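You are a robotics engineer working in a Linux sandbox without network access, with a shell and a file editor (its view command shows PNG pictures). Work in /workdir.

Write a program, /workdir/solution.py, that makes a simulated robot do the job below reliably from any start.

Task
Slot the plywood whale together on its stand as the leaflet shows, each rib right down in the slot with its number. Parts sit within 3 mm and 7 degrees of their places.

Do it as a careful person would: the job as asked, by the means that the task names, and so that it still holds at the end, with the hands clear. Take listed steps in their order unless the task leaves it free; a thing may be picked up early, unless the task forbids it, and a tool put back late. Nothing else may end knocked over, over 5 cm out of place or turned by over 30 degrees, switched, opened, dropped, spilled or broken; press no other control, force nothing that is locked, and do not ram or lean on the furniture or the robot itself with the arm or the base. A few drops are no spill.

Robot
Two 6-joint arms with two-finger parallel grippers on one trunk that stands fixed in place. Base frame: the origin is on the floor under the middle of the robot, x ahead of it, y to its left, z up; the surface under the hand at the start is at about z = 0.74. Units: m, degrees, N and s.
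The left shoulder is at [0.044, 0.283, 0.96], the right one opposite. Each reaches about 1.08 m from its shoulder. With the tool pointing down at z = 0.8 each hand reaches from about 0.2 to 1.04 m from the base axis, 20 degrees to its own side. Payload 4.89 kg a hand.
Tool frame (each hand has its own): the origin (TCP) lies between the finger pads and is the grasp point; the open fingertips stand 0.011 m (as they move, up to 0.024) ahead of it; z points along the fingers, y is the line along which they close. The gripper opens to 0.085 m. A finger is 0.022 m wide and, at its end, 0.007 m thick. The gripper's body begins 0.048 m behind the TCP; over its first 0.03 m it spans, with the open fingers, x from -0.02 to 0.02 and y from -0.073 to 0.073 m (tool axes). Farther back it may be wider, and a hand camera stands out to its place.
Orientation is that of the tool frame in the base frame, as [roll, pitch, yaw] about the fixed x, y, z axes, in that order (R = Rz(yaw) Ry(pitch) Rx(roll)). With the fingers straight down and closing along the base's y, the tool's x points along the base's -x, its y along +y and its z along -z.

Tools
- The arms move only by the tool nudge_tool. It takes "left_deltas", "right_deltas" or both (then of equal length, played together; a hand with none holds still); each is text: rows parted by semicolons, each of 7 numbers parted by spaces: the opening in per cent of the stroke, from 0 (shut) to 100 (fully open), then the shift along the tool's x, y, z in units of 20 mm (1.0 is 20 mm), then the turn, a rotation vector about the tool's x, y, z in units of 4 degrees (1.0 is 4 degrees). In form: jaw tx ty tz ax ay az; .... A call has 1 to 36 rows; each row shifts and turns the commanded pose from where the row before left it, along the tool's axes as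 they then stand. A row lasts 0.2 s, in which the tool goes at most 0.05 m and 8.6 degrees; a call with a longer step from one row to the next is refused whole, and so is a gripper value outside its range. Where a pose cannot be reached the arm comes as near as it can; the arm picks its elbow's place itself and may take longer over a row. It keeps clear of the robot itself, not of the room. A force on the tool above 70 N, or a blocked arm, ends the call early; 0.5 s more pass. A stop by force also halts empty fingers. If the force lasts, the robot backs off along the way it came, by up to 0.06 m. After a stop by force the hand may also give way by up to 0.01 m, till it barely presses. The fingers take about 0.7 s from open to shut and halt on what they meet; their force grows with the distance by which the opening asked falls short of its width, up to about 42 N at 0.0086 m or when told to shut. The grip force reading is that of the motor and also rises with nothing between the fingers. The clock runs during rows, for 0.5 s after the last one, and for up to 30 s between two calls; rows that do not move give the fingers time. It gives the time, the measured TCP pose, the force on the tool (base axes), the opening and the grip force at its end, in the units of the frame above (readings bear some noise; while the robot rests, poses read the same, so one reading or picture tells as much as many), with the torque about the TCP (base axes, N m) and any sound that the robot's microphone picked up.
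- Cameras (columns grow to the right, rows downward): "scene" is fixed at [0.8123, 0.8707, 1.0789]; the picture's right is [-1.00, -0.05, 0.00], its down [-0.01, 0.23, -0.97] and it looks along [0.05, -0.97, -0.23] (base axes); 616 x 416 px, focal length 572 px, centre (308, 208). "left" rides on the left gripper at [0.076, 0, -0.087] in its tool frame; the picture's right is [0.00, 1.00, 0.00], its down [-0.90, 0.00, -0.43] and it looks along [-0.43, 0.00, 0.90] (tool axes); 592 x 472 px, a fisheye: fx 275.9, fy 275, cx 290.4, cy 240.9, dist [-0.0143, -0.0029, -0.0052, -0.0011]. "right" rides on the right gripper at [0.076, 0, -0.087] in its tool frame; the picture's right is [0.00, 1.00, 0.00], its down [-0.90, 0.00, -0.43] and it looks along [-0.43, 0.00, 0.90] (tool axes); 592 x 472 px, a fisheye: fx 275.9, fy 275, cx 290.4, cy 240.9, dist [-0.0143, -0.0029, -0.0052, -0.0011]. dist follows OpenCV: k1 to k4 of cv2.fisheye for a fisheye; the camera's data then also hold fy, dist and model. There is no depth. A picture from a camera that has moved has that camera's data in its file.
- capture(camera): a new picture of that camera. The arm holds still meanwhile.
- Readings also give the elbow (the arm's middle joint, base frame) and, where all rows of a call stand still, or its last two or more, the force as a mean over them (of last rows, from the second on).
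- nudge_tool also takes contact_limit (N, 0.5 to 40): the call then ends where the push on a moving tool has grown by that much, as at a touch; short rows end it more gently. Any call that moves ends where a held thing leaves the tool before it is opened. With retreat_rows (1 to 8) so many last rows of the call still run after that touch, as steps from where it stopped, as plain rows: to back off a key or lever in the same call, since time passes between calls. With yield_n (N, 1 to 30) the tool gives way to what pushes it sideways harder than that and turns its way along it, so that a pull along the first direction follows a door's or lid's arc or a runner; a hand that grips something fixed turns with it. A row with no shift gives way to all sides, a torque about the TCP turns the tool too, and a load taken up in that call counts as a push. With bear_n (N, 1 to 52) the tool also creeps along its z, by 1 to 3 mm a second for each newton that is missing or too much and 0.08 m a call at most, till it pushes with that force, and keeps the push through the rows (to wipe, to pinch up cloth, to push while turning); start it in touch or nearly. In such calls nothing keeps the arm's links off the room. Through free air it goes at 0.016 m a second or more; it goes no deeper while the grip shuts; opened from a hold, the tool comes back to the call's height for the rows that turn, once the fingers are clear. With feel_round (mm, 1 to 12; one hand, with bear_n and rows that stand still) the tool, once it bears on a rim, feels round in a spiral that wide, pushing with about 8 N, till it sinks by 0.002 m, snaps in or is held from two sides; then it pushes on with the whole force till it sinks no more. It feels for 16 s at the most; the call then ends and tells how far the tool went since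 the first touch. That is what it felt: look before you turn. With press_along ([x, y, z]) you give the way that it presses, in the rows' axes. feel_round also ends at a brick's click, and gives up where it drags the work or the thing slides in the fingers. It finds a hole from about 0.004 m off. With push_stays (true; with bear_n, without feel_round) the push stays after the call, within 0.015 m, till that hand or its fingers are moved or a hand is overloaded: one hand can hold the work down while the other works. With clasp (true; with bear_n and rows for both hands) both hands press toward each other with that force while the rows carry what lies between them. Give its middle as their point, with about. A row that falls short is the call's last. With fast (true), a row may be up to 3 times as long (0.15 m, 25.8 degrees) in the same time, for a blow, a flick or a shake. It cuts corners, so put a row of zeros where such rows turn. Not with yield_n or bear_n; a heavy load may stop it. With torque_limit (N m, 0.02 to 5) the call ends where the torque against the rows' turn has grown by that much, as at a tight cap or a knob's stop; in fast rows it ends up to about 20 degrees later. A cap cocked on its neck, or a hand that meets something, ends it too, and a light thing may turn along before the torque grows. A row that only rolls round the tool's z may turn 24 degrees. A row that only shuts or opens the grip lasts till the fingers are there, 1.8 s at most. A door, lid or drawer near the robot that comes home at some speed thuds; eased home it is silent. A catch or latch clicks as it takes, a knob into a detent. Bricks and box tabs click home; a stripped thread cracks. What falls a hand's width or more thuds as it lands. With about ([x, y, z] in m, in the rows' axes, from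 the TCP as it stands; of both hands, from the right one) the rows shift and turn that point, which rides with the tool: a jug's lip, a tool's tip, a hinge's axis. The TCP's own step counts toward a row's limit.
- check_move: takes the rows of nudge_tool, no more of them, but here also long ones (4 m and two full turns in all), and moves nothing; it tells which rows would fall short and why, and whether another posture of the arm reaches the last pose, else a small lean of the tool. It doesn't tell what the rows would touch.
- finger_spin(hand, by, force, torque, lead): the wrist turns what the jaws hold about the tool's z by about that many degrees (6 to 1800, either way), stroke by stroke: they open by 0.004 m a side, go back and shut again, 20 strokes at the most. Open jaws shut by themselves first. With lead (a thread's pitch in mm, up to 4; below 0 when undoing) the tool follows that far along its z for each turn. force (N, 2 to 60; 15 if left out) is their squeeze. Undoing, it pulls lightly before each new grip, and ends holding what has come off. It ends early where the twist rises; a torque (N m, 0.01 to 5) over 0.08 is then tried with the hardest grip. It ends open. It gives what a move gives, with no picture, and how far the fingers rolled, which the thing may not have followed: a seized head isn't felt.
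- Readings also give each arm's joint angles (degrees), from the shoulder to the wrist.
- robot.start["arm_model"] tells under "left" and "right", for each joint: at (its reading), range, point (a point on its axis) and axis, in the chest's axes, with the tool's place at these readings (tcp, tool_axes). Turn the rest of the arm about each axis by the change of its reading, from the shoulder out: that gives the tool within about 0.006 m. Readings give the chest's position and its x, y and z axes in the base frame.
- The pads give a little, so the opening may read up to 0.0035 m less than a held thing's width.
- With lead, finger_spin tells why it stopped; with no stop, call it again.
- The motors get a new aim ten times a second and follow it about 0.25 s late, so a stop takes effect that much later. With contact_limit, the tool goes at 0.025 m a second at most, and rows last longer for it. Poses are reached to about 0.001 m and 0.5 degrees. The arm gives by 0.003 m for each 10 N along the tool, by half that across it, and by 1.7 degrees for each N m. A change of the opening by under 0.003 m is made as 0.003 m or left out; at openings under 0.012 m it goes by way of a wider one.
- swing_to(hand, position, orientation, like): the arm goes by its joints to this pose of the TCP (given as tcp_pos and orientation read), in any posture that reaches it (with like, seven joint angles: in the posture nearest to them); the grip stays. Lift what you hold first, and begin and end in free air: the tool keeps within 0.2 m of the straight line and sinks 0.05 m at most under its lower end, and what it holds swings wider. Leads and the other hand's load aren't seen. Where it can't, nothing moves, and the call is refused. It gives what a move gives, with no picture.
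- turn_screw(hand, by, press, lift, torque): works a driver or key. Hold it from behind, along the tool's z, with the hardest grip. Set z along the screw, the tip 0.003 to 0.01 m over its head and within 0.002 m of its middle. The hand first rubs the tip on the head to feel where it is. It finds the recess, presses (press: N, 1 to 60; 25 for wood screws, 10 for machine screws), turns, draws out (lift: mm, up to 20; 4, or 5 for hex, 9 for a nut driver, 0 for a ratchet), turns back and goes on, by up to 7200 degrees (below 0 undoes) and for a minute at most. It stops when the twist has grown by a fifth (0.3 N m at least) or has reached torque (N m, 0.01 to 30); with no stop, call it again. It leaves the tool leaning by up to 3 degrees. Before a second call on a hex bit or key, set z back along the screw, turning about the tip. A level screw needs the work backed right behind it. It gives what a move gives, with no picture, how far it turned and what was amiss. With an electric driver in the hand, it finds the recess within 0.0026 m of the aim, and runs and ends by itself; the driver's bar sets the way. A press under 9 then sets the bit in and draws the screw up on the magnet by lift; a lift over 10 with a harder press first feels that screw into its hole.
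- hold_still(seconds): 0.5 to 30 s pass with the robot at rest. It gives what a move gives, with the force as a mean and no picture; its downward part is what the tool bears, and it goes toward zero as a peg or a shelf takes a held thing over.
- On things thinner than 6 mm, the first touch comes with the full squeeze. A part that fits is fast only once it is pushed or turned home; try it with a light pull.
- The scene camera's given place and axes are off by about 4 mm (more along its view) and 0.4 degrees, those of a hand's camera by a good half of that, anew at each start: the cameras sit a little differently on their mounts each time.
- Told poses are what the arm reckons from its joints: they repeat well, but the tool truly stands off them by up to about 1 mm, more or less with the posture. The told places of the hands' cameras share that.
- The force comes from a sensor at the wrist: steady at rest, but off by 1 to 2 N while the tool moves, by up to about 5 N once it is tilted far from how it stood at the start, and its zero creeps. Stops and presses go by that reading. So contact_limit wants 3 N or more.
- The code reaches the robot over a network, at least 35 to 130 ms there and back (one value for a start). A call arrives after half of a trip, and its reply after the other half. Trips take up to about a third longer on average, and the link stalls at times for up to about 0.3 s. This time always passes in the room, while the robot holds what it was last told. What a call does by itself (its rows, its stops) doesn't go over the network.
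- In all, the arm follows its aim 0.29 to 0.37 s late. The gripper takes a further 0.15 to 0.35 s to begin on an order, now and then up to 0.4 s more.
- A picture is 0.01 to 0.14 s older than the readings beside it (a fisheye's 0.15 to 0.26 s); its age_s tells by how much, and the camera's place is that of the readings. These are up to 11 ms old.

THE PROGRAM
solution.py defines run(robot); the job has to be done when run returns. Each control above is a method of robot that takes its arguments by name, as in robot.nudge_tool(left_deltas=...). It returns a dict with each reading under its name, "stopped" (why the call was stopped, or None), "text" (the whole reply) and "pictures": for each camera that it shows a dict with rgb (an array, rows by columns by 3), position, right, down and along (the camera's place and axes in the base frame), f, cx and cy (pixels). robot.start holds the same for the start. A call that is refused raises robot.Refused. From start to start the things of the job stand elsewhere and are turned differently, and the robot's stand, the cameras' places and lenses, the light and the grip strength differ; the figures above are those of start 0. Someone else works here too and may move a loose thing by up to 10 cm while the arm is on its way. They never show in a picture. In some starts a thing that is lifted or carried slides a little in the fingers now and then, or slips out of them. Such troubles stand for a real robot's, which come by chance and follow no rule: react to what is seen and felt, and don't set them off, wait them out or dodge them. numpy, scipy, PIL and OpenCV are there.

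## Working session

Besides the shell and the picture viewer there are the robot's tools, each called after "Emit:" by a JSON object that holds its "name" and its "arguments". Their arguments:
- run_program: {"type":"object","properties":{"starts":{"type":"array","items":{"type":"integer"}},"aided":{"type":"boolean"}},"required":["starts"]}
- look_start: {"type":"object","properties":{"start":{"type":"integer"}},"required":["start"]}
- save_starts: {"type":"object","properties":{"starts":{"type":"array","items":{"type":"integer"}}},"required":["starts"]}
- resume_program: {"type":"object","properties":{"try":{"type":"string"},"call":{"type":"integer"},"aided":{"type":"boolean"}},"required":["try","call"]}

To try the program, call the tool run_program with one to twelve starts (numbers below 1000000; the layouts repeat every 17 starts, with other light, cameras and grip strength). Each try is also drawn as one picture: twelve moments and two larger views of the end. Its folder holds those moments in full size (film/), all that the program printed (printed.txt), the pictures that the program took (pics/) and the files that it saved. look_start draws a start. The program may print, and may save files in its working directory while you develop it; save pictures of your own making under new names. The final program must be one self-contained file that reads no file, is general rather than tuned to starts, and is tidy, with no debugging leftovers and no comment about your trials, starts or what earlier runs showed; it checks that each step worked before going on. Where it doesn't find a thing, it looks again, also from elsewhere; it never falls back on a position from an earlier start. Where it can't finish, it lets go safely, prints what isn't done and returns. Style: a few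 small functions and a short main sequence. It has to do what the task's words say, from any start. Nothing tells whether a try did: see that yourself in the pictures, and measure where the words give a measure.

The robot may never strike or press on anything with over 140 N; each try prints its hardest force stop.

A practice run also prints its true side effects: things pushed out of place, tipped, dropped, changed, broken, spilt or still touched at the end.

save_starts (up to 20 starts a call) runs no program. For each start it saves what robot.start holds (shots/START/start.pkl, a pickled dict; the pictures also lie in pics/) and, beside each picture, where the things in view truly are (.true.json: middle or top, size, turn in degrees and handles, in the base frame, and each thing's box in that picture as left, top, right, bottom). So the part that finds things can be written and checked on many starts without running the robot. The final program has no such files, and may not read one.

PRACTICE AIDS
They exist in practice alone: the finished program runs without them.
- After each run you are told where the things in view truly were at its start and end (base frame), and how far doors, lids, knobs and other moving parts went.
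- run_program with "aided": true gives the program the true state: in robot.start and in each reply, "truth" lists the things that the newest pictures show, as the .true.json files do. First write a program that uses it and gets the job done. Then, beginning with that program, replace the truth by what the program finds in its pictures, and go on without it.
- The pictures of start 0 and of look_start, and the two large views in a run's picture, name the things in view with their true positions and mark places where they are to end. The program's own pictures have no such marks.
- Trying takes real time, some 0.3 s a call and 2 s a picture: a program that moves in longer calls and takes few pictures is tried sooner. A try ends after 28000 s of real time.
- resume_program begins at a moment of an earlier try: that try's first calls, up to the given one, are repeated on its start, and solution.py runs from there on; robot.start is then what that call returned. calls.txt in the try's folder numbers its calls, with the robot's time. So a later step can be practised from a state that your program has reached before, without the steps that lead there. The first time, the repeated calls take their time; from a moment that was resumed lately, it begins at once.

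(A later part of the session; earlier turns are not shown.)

```bash
cd /workdir; cat src/a_*.py src/b_*.py
```

```text
"""Slot the plywood whale together on its stand.

Every thing is modelled as a flat outline with a thickness. The hand cameras find the things by colour and
then fit these models to the edges in their pictures. One hand carries a part over its place, both cameras
measure part and place together, and the part is lowered by feel. Poses are 4 x 4 matrices in metres;
outlines and small steps are in millimetres and degrees.
"""
import collections
import contextlib
import copy
import functools
import itertools

import cv2
import numpy as np
from numpy.linalg import inv, norm
from scipy.ndimage import gaussian_filter, gaussian_filter1d, map_coordinates, maximum_filter1d
from scipy.spatial.transform import Rotation

MM = 1e-3
TABLE = 0.74
ON_TABLE, IN_GROOVE = (6, 6, 0.1, 0.01, 0.01, 3), (0.2, 0.3, 3, 0.6, 0.3, 1)
IN_HOLDER, IN_CRADLE = (0.3, 1, 3, 1, 0.3, 1), (2, 0.1, 2, 0.1, 2, 0.1)
IN_HAND, IN_SEAT, ASTRAY = (4, 1, 4, 2, 3, 2), (1, 1, 1, 1, 1, 1), (4, 4, 4, 5, 5, 5)
OF_MOUNT, OF_VIEW = (3, 3, 3, 0.4, 0.4, 0.4), (0.4, 0.4, 0.4, 0.08, 0.08, 0.08)
RANDOM = np.random.default_rng(0)


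class Trouble(Exception):
    """A step did not work out."""


class Missing(Trouble):
    """A thing is not where it was thought to be."""


class Dropped(Missing):
    """A part has left the fingers."""


# ---------------------------------------------------------------- poses

def shift(x=0.0, y=0.0, z=0.0):
    """A pose shifted by millimetres."""
    pose = np.eye(4)
    pose[:3, 3] = x * MM, y * MM, z * MM
    return pose


def turn(x=0.0, y=0.0, z=0.0):
    """A pose turned by a rotation vector in degrees."""
    pose = np.eye(4)
    pose[:3, :3] = cv2.Rodrigues(np.radians([x, y, z], dtype=float))[0]
    return pose


def nudged(poses, steps):
    """One or many poses shifted and turned about their own origins, by steps in the outer axes."""
    poses = poses + np.zeros((*steps.shape[:-1], 4, 4))
    poses[..., :3, :3] = Rotation.from_rotvec(steps[..., 3:], degrees=True).as_matrix() @ poses[..., :3, :3]
    poses[..., :3, 3] += steps[..., :3] * MM
    return poses


def about(point, pose):
    """The same turn about another point."""
    return shift(*point / MM) @ pose @ shift(*-point / MM)


def offset(start, goal):
    """The step from one pose to another, in the axes of the first."""
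    pose = inv(start) @ goal
    return np.r_[pose[:3, 3] / MM, Rotation.from_matrix(pose[:3, :3]).as_rotvec(degrees=True)]


def near(pose, other, distance, angle):
    step = offset(pose, other)
    return norm(step[:3]) < distance and norm(step[3:]) < angle


def apply(pose, points):
    return points @ pose[:3, :3].T + pose[:3, 3]


def apply_each(poses, points):
    return points @ poses[:, :3, :3].swapaxes(1, 2) + poses[:, None, :3, 3]


def unit(vectors):
    return vectors / (norm(vectors, axis=-1, keepdims=True) + 1e-12)


def heading(direction):
    return np.degrees(np.arctan2(direction[1], direction[0]))


# ---------------------------------------------------------------- shapes

class Plate:
    """An outline in the x-y plane, with holes, drawn out to both sides along z."""

    CELL, RIM = 0.25 * MM, 40 * MM

    def __init__(self, outline, thick=6.0, holes=(), creases=False, spacing=2.0):
        loops = [np.array(loop, float) * MM for loop in (outline, *holes)]
        self.half = thick * MM / 2
        self.low, self.high = np.r_[loops[0].min(0), -self.half], np.r_[loops[0].max(0), self.half]
        self.centre, self.radius = (self.low + self.high) / 2, norm(self.high - self.low) / 2
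        self.corner = self.low[:2] - self.RIM
        mask = np.zeros(((self.high - self.low + 2 * self.RIM)[1::-1] / self.CELL).astype(int), np.uint8)
        cv2.fillPoly(mask, [np.int32((loop - self.corner) / self.CELL * 16) for loop in loops], 1, shift=4)
        self.field = (cv2.distanceTransform(1 - mask, cv2.DIST_L2, 5)
                      - cv2.distanceTransform(mask, cv2.DIST_L2, 5)) * self.CELL
        self.balance = np.r_[np.argwhere(mask).mean(0)[::-1] * self.CELL + self.corner, 0]
        rows = list(self.edges(loops[0], 1, creases, spacing * MM))
        rows += [row for loop in loops[1:] for row in self.edges(loop, -1, True, MM)]
        self.points, self.along, self.face_a, self.face_b, self.crease = map(np.array, zip(*rows))

    def edges(self, loop, sense, creases, spacing):
        """Edge points: place, direction, the two faces' normals, and if the edge shows between those faces."""
        z = np.array([0, 0, 1.0])
        loop = np.c_[loop, np.zeros(len(loop))]
        sides = np.roll(loop, -1, 0) - loop
        outward = np.cross(unit(sides), z) * sense * np.sign(np.cross(loop, sides)[:, 2].sum())

        def shares(length):
            count = int(np.ceil(length / spacing))
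            return (np.arange(count) + 0.5) / count

        for k, (corner, side) in enumerate(zip(loop, sides)):
            for share, face in itertools.product(shares(norm(side)), (z, -z)):
                yield corner + share * side + face * self.half, unit(side), face, outward[k], creases
            if outward[k - 1] @ side < 0:
                sharp = creases and outward[k - 1] @ outward[k] < 0.5
                for share in shares(2 * self.half):
                    yield corner + z * self.half * (2 * share - 1), z, outward[k - 1], outward[k], sharp

    def showing(self, sight, up, rows=slice(None)):
        """Which edge points stand out along these lines of sight: the silhouette, creases, and an upturned face."""
        a, b = (sight * self.face_a[rows]).sum(-1), (sight * self.face_b[rows]).sum(-1)
        marked = self.crease[rows] | (up[..., 2:] * self.face_a[rows, 2] > 0.8)
        return (a * b < 0) | (marked & (a > 0) & (b > 0))

    def flat_distance(self, points):
        """How far points lie outside the outline; below zero inside it."""
        cells = ((points[..., :2] - self.corner) / self.CELL + 0.5).astype(int)
        rows, columns = self.field.shape
        return self.field[cells[..., 1].clip(0, rows - 1), cells[..., 0].clip(0, columns - 1)]

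    def distance(self, points):
        flat, deep = self.flat_distance(points), abs(points[..., 2]) - self.half
        return np.where((flat > 0) & (deep > 0), np.hypot(flat, deep), np.maximum(flat, deep))

    def hit(self, eye, rays):
        """How far each ray goes till it enters the plate; infinite if it misses."""
        ends = (np.array([self.low, self.high])[:, None] - eye) / (rays + 1e-12)
        enter, leave = np.maximum(ends.min(0).max(1), 30 * MM), ends.max(0).min(1)
        depth = np.full(len(rays), np.inf)
        through = np.flatnonzero(leave > enter)
        if len(through):
            steps = enter[through, None] + (leave - enter)[through, None] * np.linspace(0.001, 0.999, 32)
            inside = self.flat_distance(eye + steps[..., None] * rays[through, None]) < 0
            depth[through] = np.where(inside, steps, np.inf).min(1)
        return depth


def gap(shapes, others):
    """The least distance in mm, up to 40, between two lists of (plate, pose)."""
    least = Plate.RIM
    for (a, pose_a), (b, pose_b) in itertools.product(shapes, others):
        if norm(apply(pose_a, a.centre) - apply(pose_b, b.centre)) - a.radius - b.radius < least:
            relative = inv(pose_a) @ pose_b
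            least = min(least, a.distance(apply(relative, b.points)).min(),
                        b.distance(apply(inv(relative), a.points)).min())
    return least / MM


def clearance(shapes, others):
    """The same, with the table top counted among the others."""
    return min(gap(shapes, others), *((apply(pose, plate.points)[:, 2].min() - TABLE) / MM for plate, pose in shapes))


class Thing:
    """Something that rides on its base, as a rib does on a rack, a hand or the spine.

    Its play tells how far it may be off its local pose, along and about the axes of the base. Its rest is
    how it lies on the table, its seat is where it belongs in the whale, and its home is where it was laid out.
    """

    def __init__(self, name, plate=None, base=None, local=None, colour="ply lit", rest=shift(z=3)):
        self.name, self.plate, self.base, self.local, self.play = name, plate, base, local, ON_TABLE
        self.colour, self.rest, self.seat, self.home = colour, rest, None, None
        self.last_seen, self.searched = None, []

    @property
    def known(self):
        return self.local is not None and (self.base is None or self.base.known)

    @property
    def pose(self):
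        return self.base.pose @ self.local if self.base else self.local

    @property
    def shape(self):
        return self.plate, self.pose

    @property
    def middle(self):
        return apply(self.pose, self.plate.centre)

    def rides_on(self, other):
        return self is other or bool(self.base and self.base.rides_on(other))

    def put(self, base, local, play):
        self.base, self.local, self.play = base, local, play

    def forget(self):
        if self.known:
            self.last_seen, self.searched = self.middle, []
        self.local = None


# ---------------------------------------------------------------- the kit's outlines

def mirrored(half):
    return [*half, *[(-x, y) for x, y in half[::-1] if x]]


def box(left, right, bottom, top):
    return [(left, bottom), (right, bottom), (right, top), (left, top)]


def slot(x, end, first, second):
    """A slot for 6 mm ply with a chamfered mouth, whose lips lie at the heights first and second."""
    way = np.sign(first - end)
    neck = way * min(way * first, way * second) - way * 4.8
    return [(x + way * dx, y) for dx, y in
            ((5.1, first), (3.15, neck), (3.15, end), (-3.15, end), (-3.15, neck), (-5.1, second))]


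def rib_outline(width, height):
    """The origin is the end of the slot."""
    angles = np.radians(np.arange(-90, 91, 6))
    xs = width / 2 * np.cos(angles).clip(1e-9) ** 0.84
    ys = height * (0.535 * np.sign(angles) * abs(np.sin(angles)) ** 0.84 - 0.035)
    bottom = -height / 2
    return mirrored([(3.15, 0), (3.15, bottom + 4.5), (5.2, bottom), (max(np.interp(bottom, ys, xs), 5.5), bottom),
                     *[(x, y) for x, y in zip(xs[:-1], ys) if y > bottom + 0.3 and x > 6], (0, -bottom)])


def stand_outline():
    angles = np.radians(np.arange(0, 91, 15))
    corner = np.c_[115 + 20 * np.cos(angles), 32 + 20 * np.sin(angles)]
    return np.r_[corner, corner[::-1] * [-1, 1], -corner, corner[::-1] * [1, -1]]


def grooved(half_width, grooves):
    """The section of a rack; the origin is on the floor of the grooves."""
    cuts = [(x + dx, y) for x in grooves[::-1] for dx, y in ((3.3, 14), (3.3, 0), (-3.3, 0), (-3.3, 14))]
    return [(-half_width, -6), (half_width, -6), (half_width, 14), *cuts, (-half_width, 14)]


RIB_SIZES = [(96, 94), (89, 90), (81.5, 85), (74, 78), (67, 71), (60, 64), (53, 58), (46, 51), (39, 44), (32, 37)]
# The spine's slots from the head on, the spout's first: place, end, and the heights of the two lips.
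SLOTS = [(-131.5, 44.0, 64.0, 61.0), (-103.6, 18.0, 63.5, 64.7), (-77.5, 16.4, 59.2, 60.8), (-51.5, 13.6, 54.1, 56.0),
         (-25.5, 10.6, 48.1, 50.4), (0.5, 8.2, 42.1, 44.4), (26.5, 6.9, 37.6, 39.1), (52.5, 7.2, 34.7, 35.6),
         (78.5, 9.8, 34.3, 34.6), (104.5, 14.4, 35.7, 35.3), (130.5, 20.8, 38.9, 37.9)]
POST_AT, NOTCH_HEIGHT, TENON_AT = 91, 58, (186.5, 68.6)
SPINE = [(-168.4, 19.4), (-167.1, 4.8), (-163.1, -7.6), (-154.1, -18.8), (-144.9, -24.6), (-130.4, -27.6),
         *slot(-POST_AT, 0, -27.6, -27.6), (-20.6, -27.5), (19, -25.3), (48.5, -21.3), (68.9, -16.8),
         *slot(POST_AT, 0, -11.9, -9), (117.4, -1.5), (138.2, 7), (156.6, 15.6), (175.6, 27.4), (188.1, 39.2),
         (197.6, 52.6), (201, 66.3), (201, 68.6), (195.5, 68.6), (195.5, 78.8), (193.5, 82.8), (179.5, 82.8),
         (177.5, 78.8), (177.5, 68.6), (171.5, 68.6), (167.9, 60.1), (162.8, 53.4), (154.5, 47.4), (144.5, 42.5),
         *[point for cut in SLOTS[::-1] for point in slot(*cut)], (-146.1, 56.9), (-155.8, 49.7), (-163.4, 39.6),
         (-166.8, 29)]
POST = mirrored([(12, -15), (12, 0), (23, 0), (23, 5), (16, 21), (14, 66), (12, 70), (5, 70), (3.15, 65), (3.15, 57)])
SPOUT = mirrored([(3.15, 0), (3.15, -8.3), (5.3, -12.9), (11.8, -12.9), (11, 13), (11.4, 19.7), (12.4, 24.1),
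                  (14.9, 26.5), (19, 27.6), (21.4, 27.1), (24.3, 24.3), (25.8, 24.2), (27.9, 27.8), (27.9, 33.1),
                  (25, 38.4), (21.1, 41.5), (18.5, 41.7), (12.3, 39.9), (10, 40.1), (7, 47), (0, 53)])
FLUKE = mirrored([(0, -21), (10, -19.8), (20, -15.7), (30, -10), (40, -1), (48, 10), (53, 20), (56, 37), (45, 32),
                  (34, 29), (20, 28), (12, 26.3), (0, 20.5)])
CRADLE = mirrored([(33, 0), (33, 14), (24, 14), (24, 4.5)])
GROOVES = (-75, 0, 75)


# ---------------------------------------------------------------- fitting outlines to pictures

WIDE, FINE = (8, 6, 4, 3, 2, 2), (4, 3, 2, 2)


class View(Thing):
    """A fisheye picture, with the pose of its camera and the shapes of the hands at that moment."""

    def __init__(self, picture, tool, camera, hands):
        super().__init__("view", None, Thing("tool", local=tool), camera.local)
        self.picture, self.camera, self.hands = picture, camera, hands
        self.rgb = picture["rgb"].astype(np.float32)
        self.centre, self.focal = np.array([picture["cx"], picture["cy"]]), np.array([picture["f"], picture["fy"]])

    def project(self, points):
        own = apply(inv(self.pose), points)
        across = np.hypot(own[..., 0], own[..., 1]) + 1e-12
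        angle = np.minimum(np.arctan2(across, own[..., 2]), 1.35)
        scale = angle * np.polyval([*self.picture["dist"][::-1], 1], angle ** 2) / across
        return own[..., :2] * scale[..., None] * self.focal + self.centre

    def shows(self, pixels):
        inside = (pixels > 5) & (pixels < np.array(self.rgb.shape[1::-1]) - 6)
        return inside.all(-1) & (norm(pixels - self.centre, axis=-1) < 278)


def sample(image, pixels):
    """An image's values at pixel places; zero outside it."""
    flat = pixels.reshape(-1, 2).astype(np.float32)
    padded = np.resize(flat, (len(flat) // 1024 + 1, 1024, 2))
    values = cv2.remap(image, padded, None, cv2.INTER_LINEAR).reshape(-1, *image.shape[2:])
    return values[:len(flat)].reshape(*pixels.shape[:-1], *image.shape[2:])


def hidden(eye, points, shapes, slack):
    """Which points lie more than slack behind any of the shapes."""
    rays, reach = unit(points - eye), norm(points - eye, axis=1)
    covered = np.zeros(len(points), bool)
    for plate, pose in shapes:
        covered |= plate.hit(apply(inv(pose), eye), rays @ pose[:3, :3]) < reach - slack
    return covered


def seen_edges(view, thing, scene):
    """The thing's edge points that show: places, pixels, normals in the picture, and pixels per metre along those."""
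    plate, pose, eye = thing.plate, thing.pose, view.pose[:3, 3]
    sight = unit(apply(inv(pose), eye) - plate.points)
    chosen = plate.showing(sight, pose[2, :3]) & (abs((sight * plate.along).sum(1)) < 0.95)
    points, along = apply(pose, plate.points[chosen]), plate.along[chosen] @ pose[:3, :3].T
    across = unit(np.cross(along, points - eye))
    across *= np.sign((across @ pose[:3, :3] * (plate.face_a + plate.face_b)[chosen]).sum(1))[:, None]
    pixels = view.project(points)
    others = view.hands + [other.shape for other in scene if other is not thing]
    margin = across * norm(points - eye, axis=1)[:, None] * 0.008
    good = view.shows(pixels) & ~hidden(eye, points + 0.5 * MM * across, [thing.shape] + others, 1.5 * MM)
    for side in (margin, -margin):
        good[good] = ~hidden(eye, (points + side)[good], others, 5 * MM)
    points, pixels, along, across = points[good], pixels[good], along[good], across[good]
    normals = unit(view.project(points + along * 1e-5) - pixels)[:, ::-1] * [1, -1]
    slopes = ((view.project(points[:, None] + np.eye(3) * 1e-5) - pixels[:, None]) * normals[:, None]).sum(2) / 1e-5
    outward = np.sign((slopes * across).sum(1))[:, None]
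    return points, pixels, normals * outward, slopes * outward


def edge_offsets(view, pixels, normals, span):
    """For each edge point the likeliest edge within span: its offset in pixels and a weight for its strength."""
    steps = np.arange(-span - 2, span + 2.1, 0.5)
    tangents = normals[:, ::-1] * [1, -1]
    spots = (pixels[:, None, None] + steps[:, None, None] * normals[:, None, None]
             + np.array([-1.5, 0, 1.5])[:, None] * tangents[:, None, None])
    strength = norm(gaussian_filter1d(sample(view.rgb, spots).mean(2), 1.6, axis=1, order=1), axis=2)
    before, here, after, steps = strength[:, 3:-5], strength[:, 4:-4], strength[:, 5:-3], steps[4:-4]
    score = here * ((here >= before) & (here > after)) * np.exp(-2 * (steps / span) ** 2)
    at = np.arange(len(score)), score.argmax(1)
    fine = 0.25 * (before[at] - after[at]) / np.minimum(before[at] - 2 * here[at] + after[at], -1e-6)
    return steps[at[1]] + fine.clip(-0.25, 0.25), (score[at] > 0) * here[at] ** 2 / (here[at] ** 2 + 4)


def levers(node, points, slopes):
    """Pixels by which edge points move for each mm and degree that the node is nudged."""
    axes = node.base.pose[:3, :3] if node.base else np.eye(3)
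    return np.c_[slopes @ axes * MM, np.radians(np.cross(points - node.pose[:3, 3], slopes) @ axes)]


def fit(views, things, scene, freedoms, spans=WIDE):
    """Nudge groups of things and views, each within its spread, till the things' edges match the pictures."""
    stiffness = np.diag(1 / np.square([spread for _, spread in freedoms]).ravel())
    total = np.zeros(len(stiffness))
    for span in spans if views and things else ():
        rows, misses, weights = [], [], []
        for view, thing in itertools.product(views, things):
            points, pixels, normals, slopes = seen_edges(view, thing, scene)
            miss, weight = edge_offsets(view, pixels, normals, span)
            row = np.zeros((len(points), len(freedoms), 6))
            for k, (nodes, _) in enumerate(freedoms):
                for node in nodes:
                    if node is view or thing.rides_on(node):
                        row[:, k] += levers(node, points, -slopes if node is view else slopes)
            rows.append(row.reshape(-1, len(total)))
            misses.append(miss)
            weights.append(weight)
        rows, misses, weights = map(np.concatenate, (rows, misses, weights))
        step = np.zeros(len(total))
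        for _ in range(6):
            trust = 0.5 * weights / (1 + (4 * (misses - rows @ step) / span) ** 2) ** 2
            step = np.linalg.solve(rows.T * trust @ rows + stiffness, rows.T * trust @ misses - stiffness @ total)
        total += step
        for (nodes, _), share in zip(freedoms, step.reshape(-1, 6)):
            for node in nodes:
                node.local = nudged(node.local, share)


def match(views, thing, scene):
    """The share of the thing's visible edge points that lie on an edge in the pictures."""
    hits = []
    for view in views:
        _, pixels, normals, _ = seen_edges(view, thing, scene)
        miss, weight = edge_offsets(view, pixels, normals, 3)
        hits.extend(weight * (abs(miss) < 1))
    return np.sum(hits) / max(len(hits), 25)


def sketch(views, plate, poses):
    """A quick measure, for each of many poses, of how well the plate's outline lies on edges in the pictures."""
    few, total = slice(None, None, len(plate.points) // 150 | 1), 0
    for view in views:
        sight = unit((inv(poses) @ view.pose[:, 3])[:, None, :3] - plate.points[few])
        outline = plate.showing(sight, poses[:, 2, :3], few)
        across = unit(np.cross(plate.along[few], sight)) * 1.2 * MM
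        a, b = (sample(view.rgb, view.project(apply_each(poses, plate.points[few] + way * across))) for way in (1, -1))
        total += (outline * (1 - 20 / (norm(a - b, axis=2) + 20))).sum(1) / outline.sum(1)
    return total / len(views)


def climb(score, poses, count, spreads):
    """Improve the best of many poses by random steps of these spreads. Gives them back, the best first."""
    poses = poses[np.argsort(-score(poses))[:count]]
    best = score(poses)
    for spread in spreads:
        trials = nudged(poses, RANDOM.normal(size=(len(poses), 6)) * spread)
        scores = score(trials)
        better = scores > best
        poses[better], best[better] = trials[better], scores[better]
    return poses[np.argsort(-best)]


def distinct(poses, count):
    kept = []
    for pose in poses:
        if len(kept) < count and not any(near(pose, other, 3, 5) for other in kept):
            kept.append(pose)
    return kept
```

```bash
cd /workdir; cat src/c_*.py src/d_*.py src/f_*.py
```

```text
# ---------------------------------------------------------------- the arms

DOWN = turn(y=180)
MOUNT = shift(75.7, 0, -87.3) @ turn(y=-25.5) @ turn(z=90)
SIDEWAYS = turn(z=90) @ turn(x=90)
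STROKE = 85.3
PALM, CAMERA = Plate(box(-58, 40, -260, -80), 80, spacing=6), Plate(box(40, 98, -125, -78), 50, spacing=6)


def tip_ahead(width):
    """How far the fingertips stand ahead of the TCP at this opening."""
    return 24 - 13 * (width / STROKE) ** 2.5


@functools.lru_cache(16)
def hand_plates(width):
    """The gripper at this opening, as (plate, pose in the tool frame)."""
    half, tip = width / 2, tip_ahead(width)
    finger = [(half + x, tip + z) for x, z in ((0, 0), (7, 0), (7, -6), (13, -6), (13, -38), (0, -38))]
    links = [(0, -45), (0.45 * half, -45), (half, tip - 38), (half + 14, tip - 36), (half + 31, tip - 44),
             (64 + half / 5, -62), (64 + half / 5, -92)]
    return [(Plate(finger, 22), SIDEWAYS), (Plate([(-x, z) for x, z in finger], 22), SIDEWAYS),
            (Plate(mirrored(links), 38, spacing=4), SIDEWAYS), (PALM, turn(x=90)), (CAMERA, turn(x=90))]


def hand_shapes(pose, width):
    return [(plate, pose @ local) for plate, local in hand_plates(round(width))]


@functools.lru_cache(None)
def rod_plate(length):
    return Plate([48 * turn(z=angle)[:2, 0] for angle in range(0, 360, 30)], length, spacing=15)


def rod(start, direction, length):
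    """A link of the arm, so many mm long."""
    pose, across = np.eye(4), unit(np.cross(direction, [0.3, 0.4, 0.5]))
    pose[:3] = np.c_[across, np.cross(direction, across), direction, start + direction * length * MM / 2]
    return rod_plate(length), pose


def swing_and_yaw(pose):
    """The tool's lean from straight down as a rotation vector, and its yaw."""
    axis = np.cross([0, 0, -1], pose[:3, 2])
    swing = unit(axis) * np.degrees(np.arctan2(norm(axis), -pose[2, 2]))
    return np.r_[swing[:2], heading((turn(*-swing) @ pose @ DOWN)[:3, 0])]


def between(start, goal, stride=30.0):
    """Poses from start to goal, at most stride mm apart; the yaw never passes through the back."""
    a, b = (np.r_[pose[:3, 3] / MM, swing_and_yaw(pose)] for pose in (start, goal))
    count = int(np.ceil(max(norm((b - a)[:3]) / stride, norm((b - a)[3:]) / min(stride / 4, 7), 1e-6)))
    return [shift(*c[:3]) @ turn(*c[3:5]) @ turn(z=c[5]) @ DOWN for c in np.linspace(a, b, count + 1)[1:]]


class Arm(Thing):
    """One arm. Its pose is the measured TCP, and aim is the commanded one."""

    def __init__(self, robot, side):
        super().__init__(side)
        self.robot, self.sign = robot, 1 if side == "left" else -1
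        self.shoulder = np.array(robot.start["chest position"]) + [0.06, 0.42 * self.sign, 0]
        self.berth = shift(480, 430 * self.sign, 1040) @ DOWN
        self.camera = Thing("camera", None, self, MOUNT)
        self.read(robot.start)
        self.aim, self.jaw, self.holds, self.other = self.pose, STROKE, False, None

    def read(self, reply):
        self.local = shift(*np.divide(reply[self.name + "_tcp_pos"], MM))
        self.local[:3, :3] = Rotation.from_euler("xyz", reply[self.name + "_orientation"], degrees=True).as_matrix()
        self.force, self.width = np.array(reply[self.name + "_wrist_force"]), reply[self.name + "_width"] / MM

    def wrist(self, poses):
        """For tool poses: the way from the shoulder to the wrist, and the axes of the wrist's first two joints."""
        wrist = poses[..., :3, 3] - 0.242 * poses[..., :3, 2] - self.shoulder
        aside = np.arcsin(0.134 / np.maximum(norm(wrist[..., :2], axis=-1), 0.2))
        azimuth = np.arctan2(wrist[..., 1], wrist[..., 0]) + self.sign * aside
        normal = np.stack([-np.sin(azimuth), np.cos(azimuth), 0 * azimuth], -1)
        return wrist, normal, unit(np.cross(poses[..., :3, 2], normal))

    def shapes(self, pose, width):
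        """The hand, the wrist's housings and the forearm, with the tool at this pose."""
        wrist, normal, link = self.wrist(pose)
        end = wrist - 0.1 * link + 0.127 * self.sign * normal
        bend = np.arccos(min((norm(end) ** 2 + 0.392 ** 2 - 0.425 ** 2) / (2 * 0.392 * norm(end)), 1))
        forearm = apply(turn(*normal * np.degrees(bend)), -unit(end))
        return [*hand_shapes(pose, width), rod(self.shoulder + wrist, -link, 165),
                rod(self.shoulder + end + 0.06 * self.sign * normal, -self.sign * normal, 190),
                rod(self.shoulder + end, forearm, 390)]

    def spare_reach(self, poses):
        """How many mm the arm could stretch beyond each pose; below zero if it cannot take the pose."""
        across, ahead = poses[..., :3, 1], poses[..., :3, 2]
        wrist, normal, link = self.wrist(poses)
        stretch = norm(np.cross(wrist - 0.1 * link, normal), axis=-1)
        awkward = ((across * np.cross(link, ahead)).sum(-1) < -0.94) | (abs((ahead * normal).sum(-1)) > 0.96)
        return np.where(awkward | (stretch < 0.25), -1000, (0.817 - stretch) / MM)

    def move(self, *goals, stride=30.0, rest=0, **options):
        """Go straight through the goals. Tells why the arm stopped early, if it did."""
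        rows = []
        for goal in goals:
            if rows and near(self.aim, goal, 0.01, 0.01):
                continue
            rows += [np.zeros(6)] * (2 if rows else 0)
            for pose in between(self.aim, goal, stride):
                rows.append(offset(self.aim, pose) / [20, 20, 20, 4, 4, 4])
                self.aim = pose
        rows += [np.zeros(6)] * rest
        for first in range(0, len(rows), 36):
            text = "; ".join(" ".join(f"{value:.5f}" for value in (100 * self.jaw / STROKE, *row))
                             for row in rows[first:first + 36])
            reply = self.robot.nudge_tool(**{self.name + "_deltas": text}, **options)
            self.read(reply)
            if reply["stopped"] or not near(self.aim, self.pose, 8 + norm(self.force), 8):
                self.aim = self.pose
                if self.holds and "left the tool" in (reply["stopped"] or ""):
                    raise Dropped("it has slipped out of the fingers")
                return reply["stopped"] or "fell short"
        return None

    def set_jaw(self, width):
        self.jaw = width
        self.move(rest=1)

    def look(self):
        picture = self.robot.capture(camera=self.name)["pictures"][self.name]
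        axes, tool = np.array([picture["right"], picture["down"], picture["along"]]).T, self.pose.copy()
        tool[:3, :3] = Rotation.from_matrix(axes @ MOUNT[:3, :3].T).as_matrix()
        hands = [shape for arm in (self, self.other) for shape in hand_shapes(arm.pose, arm.width)]
        return View(picture, tool, self.camera, hands)

    def looking_at(self, point, azimuth, elevation, distance):
        """The tool pose from which the camera sees the point well clear of the fingers."""
        line = shift(*np.divide(point, MM)) @ turn(z=azimuth) @ turn(y=elevation)
        return line @ shift(x=-distance) @ turn(y=75) @ turn(z=90) @ inv(MOUNT)


# ---------------------------------------------------------------- the bench: what is where, and the ways between

MARGIN = 20


class Bench:
    """The two arms and all the things. A thing whose pose is not known is left out of the scene."""

    def __init__(self, robot):
        self.arms = self.left, self.right = Arm(robot, "left"), Arm(robot, "right")
        self.left.other, self.right.other = self.right, self.left
        self.slack = OF_MOUNT
        sockets = [box(x - 3.2, x + 3.2, -12.25, 12.25) for x in (-POST_AT, POST_AT)]
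        self.stand = Thing("stand", Plate(stand_outline(), 24, sockets, True, 3), colour="walnut", rest=shift(z=12))
        self.racks = [Thing("rack", Plate(grooved(95, GROOVES), 200, [], True, 4), colour="grey",
                            rest=shift(z=6) @ turn(x=90)) for _ in range(2)]
        self.holder = Thing("holder", Plate(grooved(19, [0]), 160, [], True, 4), colour="grey",
                            rest=shift(z=6) @ turn(x=90))
        self.cradle = Thing("cradle", Plate(CRADLE, 38, [], True, 3), colour="grey", rest=turn(x=90))
        self.posts = [Thing(f"post {k}", Plate(POST, creases=True)) for k in (1, 2)]
        self.ribs = [Thing(f"rib {k}", Plate(rib_outline(*size))) for k, size in enumerate(RIB_SIZES, 1)]
        self.spine, self.spout = Thing("spine", Plate(SPINE)), Thing("spout", Plate(SPOUT), colour="blue")
        self.fluke = Thing("fluke", Plate(FLUKE, 6, [box(-3.15, 3.15, -9.15, 9.15)], True))
        self.spine.put(self.holder, turn(y=-90) @ shift(61, 26.2) @ turn(z=-3.5), IN_HOLDER)
        self.fluke.put(self.cradle, turn(x=-90) @ shift(0, -9.5, 17), IN_CRADLE)
        self.parts = [*self.posts, self.spine, *self.ribs, self.spout, self.fluke]
        for post, x in zip(self.posts, (-POST_AT, POST_AT)):
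            post.seat = Thing("seat", None, self.stand, shift(x, 0, 13) @ SIDEWAYS)
        self.spine.seat = Thing("seat", None, self.stand, shift(0, 0, 12 + NOTCH_HEIGHT) @ turn(x=90))
        for part, (x, end, _, _) in zip([self.spout, *self.ribs], SLOTS):
            part.seat = Thing("seat", None, self.spine, shift(x, end) @ turn(y=90))
        self.fluke.seat = Thing("seat", None, self.spine, shift(*TENON_AT) @ shift(y=3) @ inv(SIDEWAYS))

    @property
    def scene(self):
        things = [self.stand, *self.racks, self.holder, self.cradle, *self.parts]
        return [thing for thing in things if thing.known]

    def supports(self, part):
        """What the part is slotted into."""
        return [self.stand] if part in self.posts else self.posts if part is self.spine else [self.spine]

    def load(self, arm):
        return next((part for part in self.parts if part.base is arm), None)

    def room(self, arm, pose):
        """The least distance in mm from the arm at this pose, and from what it holds, to anything else."""
        moving = arm.shapes(pose, arm.width if self.load(arm) else arm.jaw)
        moving += [(part.plate, pose @ part.local) for part in self.scene if part.base is arm]
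        fixed = [thing.shape for thing in self.scene if thing.base is not arm]
        return clearance(moving, fixed + hand_shapes(arm.other.pose, arm.other.width))

    def is_free(self, arm, corners, need):
        poses = [pose for a, b in zip(corners, corners[1:]) for pose in between(a, b, 12)]
        return arm.spare_reach(np.array(poses)).min() > 0 and all(self.room(arm, pose) > need for pose in poses)

    def ways_out(self, arm, pose, height):
        """Free ways from a pose up to a height, with a step aside first if something hangs over it."""
        need = min(self.room(arm, pose) - 2, MARGIN)
        inward = unit((arm.shoulder - pose[:3, 3])[:2])
        asides = [np.zeros(3), -50 * pose[:3, 2], *(turn(z=angle)[:3, 0] * 50 for angle in range(0, 360, 45))]
        for aside, back in itertools.product(asides, (0, 60, 140)):
            first = shift(*aside) @ pose
            top = shift(*inward * back, max(height - first[2, 3], 0) / MM) @ first
            if self.room(arm, top) > MARGIN and self.is_free(arm, [pose, first, top], need):
                yield [first, top]

    def route(self, arm, goal):
        """Corners of a way to the goal that the arm can follow without touching anything, or None."""
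        if arm.spare_reach(goal) < 0:
            return None
        if self.is_free(arm, [arm.aim, goal], MARGIN):
            return [goal]
        for rise in (0, 0.04, 0.08, 0.14):
            height = max(arm.aim[2, 3], goal[2, 3]) + rise
            ends = [itertools.islice(self.ways_out(arm, pose, height), 2) for pose in (arm.aim, goal)]
            for out, down in itertools.product(*ends):
                if self.is_free(arm, [out[1], down[1]], MARGIN):
                    return [*out, *down[::-1], goal]
        return None

    def travel(self, arm, goal):
        way = self.route(arm, goal)
        stopped = arm.move(*way, rest=1) if way else "no free way"
        if stopped:
            raise Trouble(f"the {arm.name} arm did not get there: {stopped}")

    def park(self, arm):
        """Take the arm out of the way; the other one first, if that blocks it."""
        if not near(arm.aim, arm.berth, 5, 5):
            if not self.route(arm, arm.berth):
                self.travel(arm.other, arm.other.berth)
            self.travel(arm, arm.berth)

    def view_of(self, arm, point, azimuth, elevation, distance):
        """A picture of the point from about this direction and distance."""
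        for further, higher, aside in itertools.product((0, 40, 90), (0, 12, -12), (0, 15, -15, 35, -35)):
            pose = arm.looking_at(point, azimuth + aside, elevation + higher, distance + further)
            if arm.spare_reach(pose) > 10 and self.room(arm, pose) > MARGIN + 5 and self.route(arm, pose):
                self.travel(arm, pose)
                return arm.look()
        raise Trouble(f"the {arm.name} hand has no place to look from")

    def track(self, views, things, spans=WIDE):
        """Bring the things, and what they stand on, up to date with new pictures."""
        loose = [thing for thing in self.scene if any(other.rides_on(thing) for other in things)]
        freedoms = [([thing], thing.play) for thing in loose] + [([view], OF_VIEW) for view in views]
        fit(views, loose, self.scene, freedoms, spans)

    def calibrate(self, views):
        """Find how the cameras sit on their mounts, from pictures of the same things from several sides."""
        mounts = [([arm.camera, *(view for view in views if view.camera is arm.camera)], OF_MOUNT) for arm in self.arms]
        still = [thing for thing in self.scene if thing.base not in self.arms]
        fit(views, still, still, [([thing], thing.play) for thing in still] + mounts)
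        self.slack = OF_VIEW


# ---------------------------------------------------------------- choosing a grip

FLIP = turn(y=180)
LIFT, WIDER = 24, 22
FROM_ABOVE, FROM_ELSEWHERE = range(-60, 61, 10), range(70, 291, 10)

# hold and take are the tool's poses on the part: once it is lifted, and as the fingers begin to close.
Grip = collections.namedtuple("Grip", "arm hold take width")


@functools.lru_cache(None)
def face_grips(plate, tilts):
    """Ways to hold a plate by its faces, so many degrees off its top: merit, hold, width, and the contact's middle."""
    pad = np.array(list(itertools.product(range(-10, 11, 2), [0], range(-13, 24, 2)))) * MM
    rim, grips = plate.points * [1, 1, 0] / MM, []
    for tilt in tilts:
        slant = turn(z=tilt) @ turn(x=90)
        across, _, deep = (rim @ slant[:3, :3]).T
        for aside in np.arange(across.min() - 3, across.max() + 3, 2 + plate.radius // 0.04):
            first = deep[abs(across - aside) < 11].min()
            for depth in (11, 14, 17, 20, 24, 28, 34):
                hold = slant @ shift(aside, 0, first + depth - 24)
                spots = apply(hold, pad)
                spots = spots[plate.flat_distance(spots) < 0]
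                if len(spots) > 18:
                    lever = abs(spots[:, 0].mean() - plate.balance[0]) / plate.radius
                    grips.append((2 * np.log(len(spots)) - min(abs(tilt), 70) / 25 - 4 * lever, hold, 6, spots.mean(0)))
    return grips


def edge_grip(plate, line, tilt):
    """The same for a grip on a plate's edges, or None if the plate would slip out.

    The lowest corners of the fingers close along the y axis of the pose named line.
    """
    tips = line @ turn(y=tilt) @ DOWN @ shift(11 * np.sign(tilt))
    points = apply(inv(tips), plate.points) / MM
    covered = (abs(points[:, 0]) < 11) & (points[:, 2] < 0.1)
    if not covered.any():
        return None
    (across, span, _), facing = points[covered].T, plate.face_b[covered] @ tips[:3, 1]
    a, b, width = span < span.min() + 0.8, span > span.max() - 0.8, np.ptp(span)
    overlap = min(across[a].max() - across[b].min(), across[b].max() - across[a].min())
    square = min(-facing[a].min(), facing[b].max())
    if overlap < 0 or square < 0.88 or not 12 < width < STROKE - 4:
        return None
    lever = abs(apply(inv(line), plate.balance)[0]) / plate.radius
    merit = min(overlap, 6) / 1.5 + 20 * square - 10 - 5 * lever - abs(tilt) / 25 - max(width - 70, 0) / 8
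    merit -= 3 * line[0, 1] ** 2  # fingers on both flanks leave the other hand little room
    return merit, tips @ shift(0, span.min() + width / 2, -tip_ahead(width)), width, np.zeros(3)


@functools.lru_cache(None)
def edge_grips(plate):
    """Ways to take a lying plate by its edges, with the fingertips as low as its underside."""
    grips = []
    for yaw, face in itertools.product(range(0, 180, 6), (np.eye(4), FLIP)):
        across = plate.points @ (face @ turn(z=yaw))[:3, 0] / MM
        for aside in np.arange(round(across.min() / 3), across.max() / 3) * 3:
            line = face @ turn(z=yaw) @ shift(aside, 0, -3)
            grips += [grip for tilt in range(-45, 46, 15) if (grip := edge_grip(plate, line, tilt))]
    return grips


def firm_grips(bench, part):
    """The grips in which the part can be pushed home: for the fluke, square between its leading edge and its notch."""
    if part is not bench.fluke:
        return face_grips(part.plate, FROM_ABOVE)
    return [(depth / 3, *edge_grip(part.plate, face @ shift(z=-depth), 0)[1:])
            for depth in (3, 5, 7.5) for face in (np.eye(4), FLIP)]


def other_grips(bench, part):
    """The grips that serve to lift the part. The fluke's middle is left free for the firm grip."""
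    faces = face_grips(part.plate, FROM_ABOVE) + face_grips(part.plate, FROM_ELSEWHERE)
    faces = [grip for grip in faces if part is not bench.fluke or abs(grip[3][0]) > 30 * MM]
    return faces + edge_grips(part.plate)


def ends(bench, part):
    """The poses in which the part is right: all but the spine are the same from either face."""
    return [part.seat.pose] if part is bench.spine else [part.seat.pose, part.seat.pose @ FLIP]


def entry_height(bench, part):
    """How many mm over its seat the part first comes clear of what it is slotted into."""
    under = [thing.shape for thing in bench.supports(part)]
    return next(mm for mm in range(8, 150) if gap([(part.plate, shift(z=mm) @ part.seat.pose)], under) > 1) - 1


def reachable_grips(bench, part, grips, goals):
    """Grips with which a free arm can take the part and bring it to one of the goals, the best first, with the goal.

    To reach further the hand may lean; an upright part then swings between the fingers as it leaves its groove.
    """
    merits, holds, widths, contacts = map(np.array, zip(*grips))
    in_groove = part.base in (*bench.racks, bench.holder) and widths.max() < 10
    leans = [0, 3, -3, 6, -6, 9, -9, 12, -12, 15, -15] if in_groove else [0]
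    takes = np.array([turn(x=lean) @ holds for lean in leans])
    takes[..., :3, 3] += [contacts - apply(turn(x=lean), contacts) for lean in leans]
    free, options = [arm for arm in bench.arms if not bench.load(arm)], []
    for arm, roll, goal in itertools.product(free, (np.eye(4), turn(z=180)), goals):
        taken, brought = part.pose @ takes @ roll, goal @ holds @ roll
        spare = np.minimum(arm.spare_reach(shift(z=LIFT / 2) @ taken), arm.spare_reach(brought))
        across = max(0, -arm.sign * part.pose[1, 3])
        value = merits - np.abs(leans)[:, None] / 6 + np.sqrt(spare.clip(0, 30)) / 2 - 15 * across
        value += np.minimum(brought[:, 1, 1] - (-0.6 if part is bench.spine else 0.4), 0) * 4
        value[(spare < 3) | (taken[..., 2, 2] > -0.45) | (brought[:, 2, 2] > -0.45)] = -np.inf
        options += [(value[k, n], Grip(arm, holds[n] @ roll, takes[k, n] @ roll, widths[n]), goal)
                    for n, k in enumerate(value.argmax(0)) if value[k, n] > -np.inf]
    return [(grip, goal) for _, grip, goal in sorted(options, key=lambda option: -option[0])]


def clear_at(arm, pose, width, others, least=1.8):
    """If the arm can come to this pose along its fingers, and keep this far from the other shapes."""
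    return all(clearance(arm.shapes(pose @ shift(z=-mm), width), others) > least for mm in (0, 20, 45))


def choose_grip(bench, part, final=True):
    """The best grip that serves to seat the part, or if not final, merely to lift it. None if there is none."""
    others = [thing.shape for thing in bench.scene if thing is not part]
    giver = hand_shapes(part.base.pose, part.base.width) if part.base in bench.arms else []
    hover = shift(z=entry_height(bench, part) + 10)
    grips = firm_grips(bench, part) if final else other_grips(bench, part)
    goals = [hover @ end for end in ends(bench, part)] if final else [part.pose]
    for grip, goal in reachable_grips(bench, part, grips, goals):
        # Fingers that take a lying part by its edges may touch what it lies on.
        arm, taken = grip.arm, part.pose @ grip.take @ shift(z=-3 if grip.width > 10 else 0)
        openings = min(grip.width + WIDER, STROKE), grip.width
        if (all(clear_at(arm, taken, width, others + giver) for width in openings)
                and clear_at(arm, shift(z=LIFT) @ taken, grip.width, others, 5)
                and (not final or clear_at(arm, inv(hover) @ goal @ grip.hold, grip.width + 7, others))):
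            return grip
    return None
```

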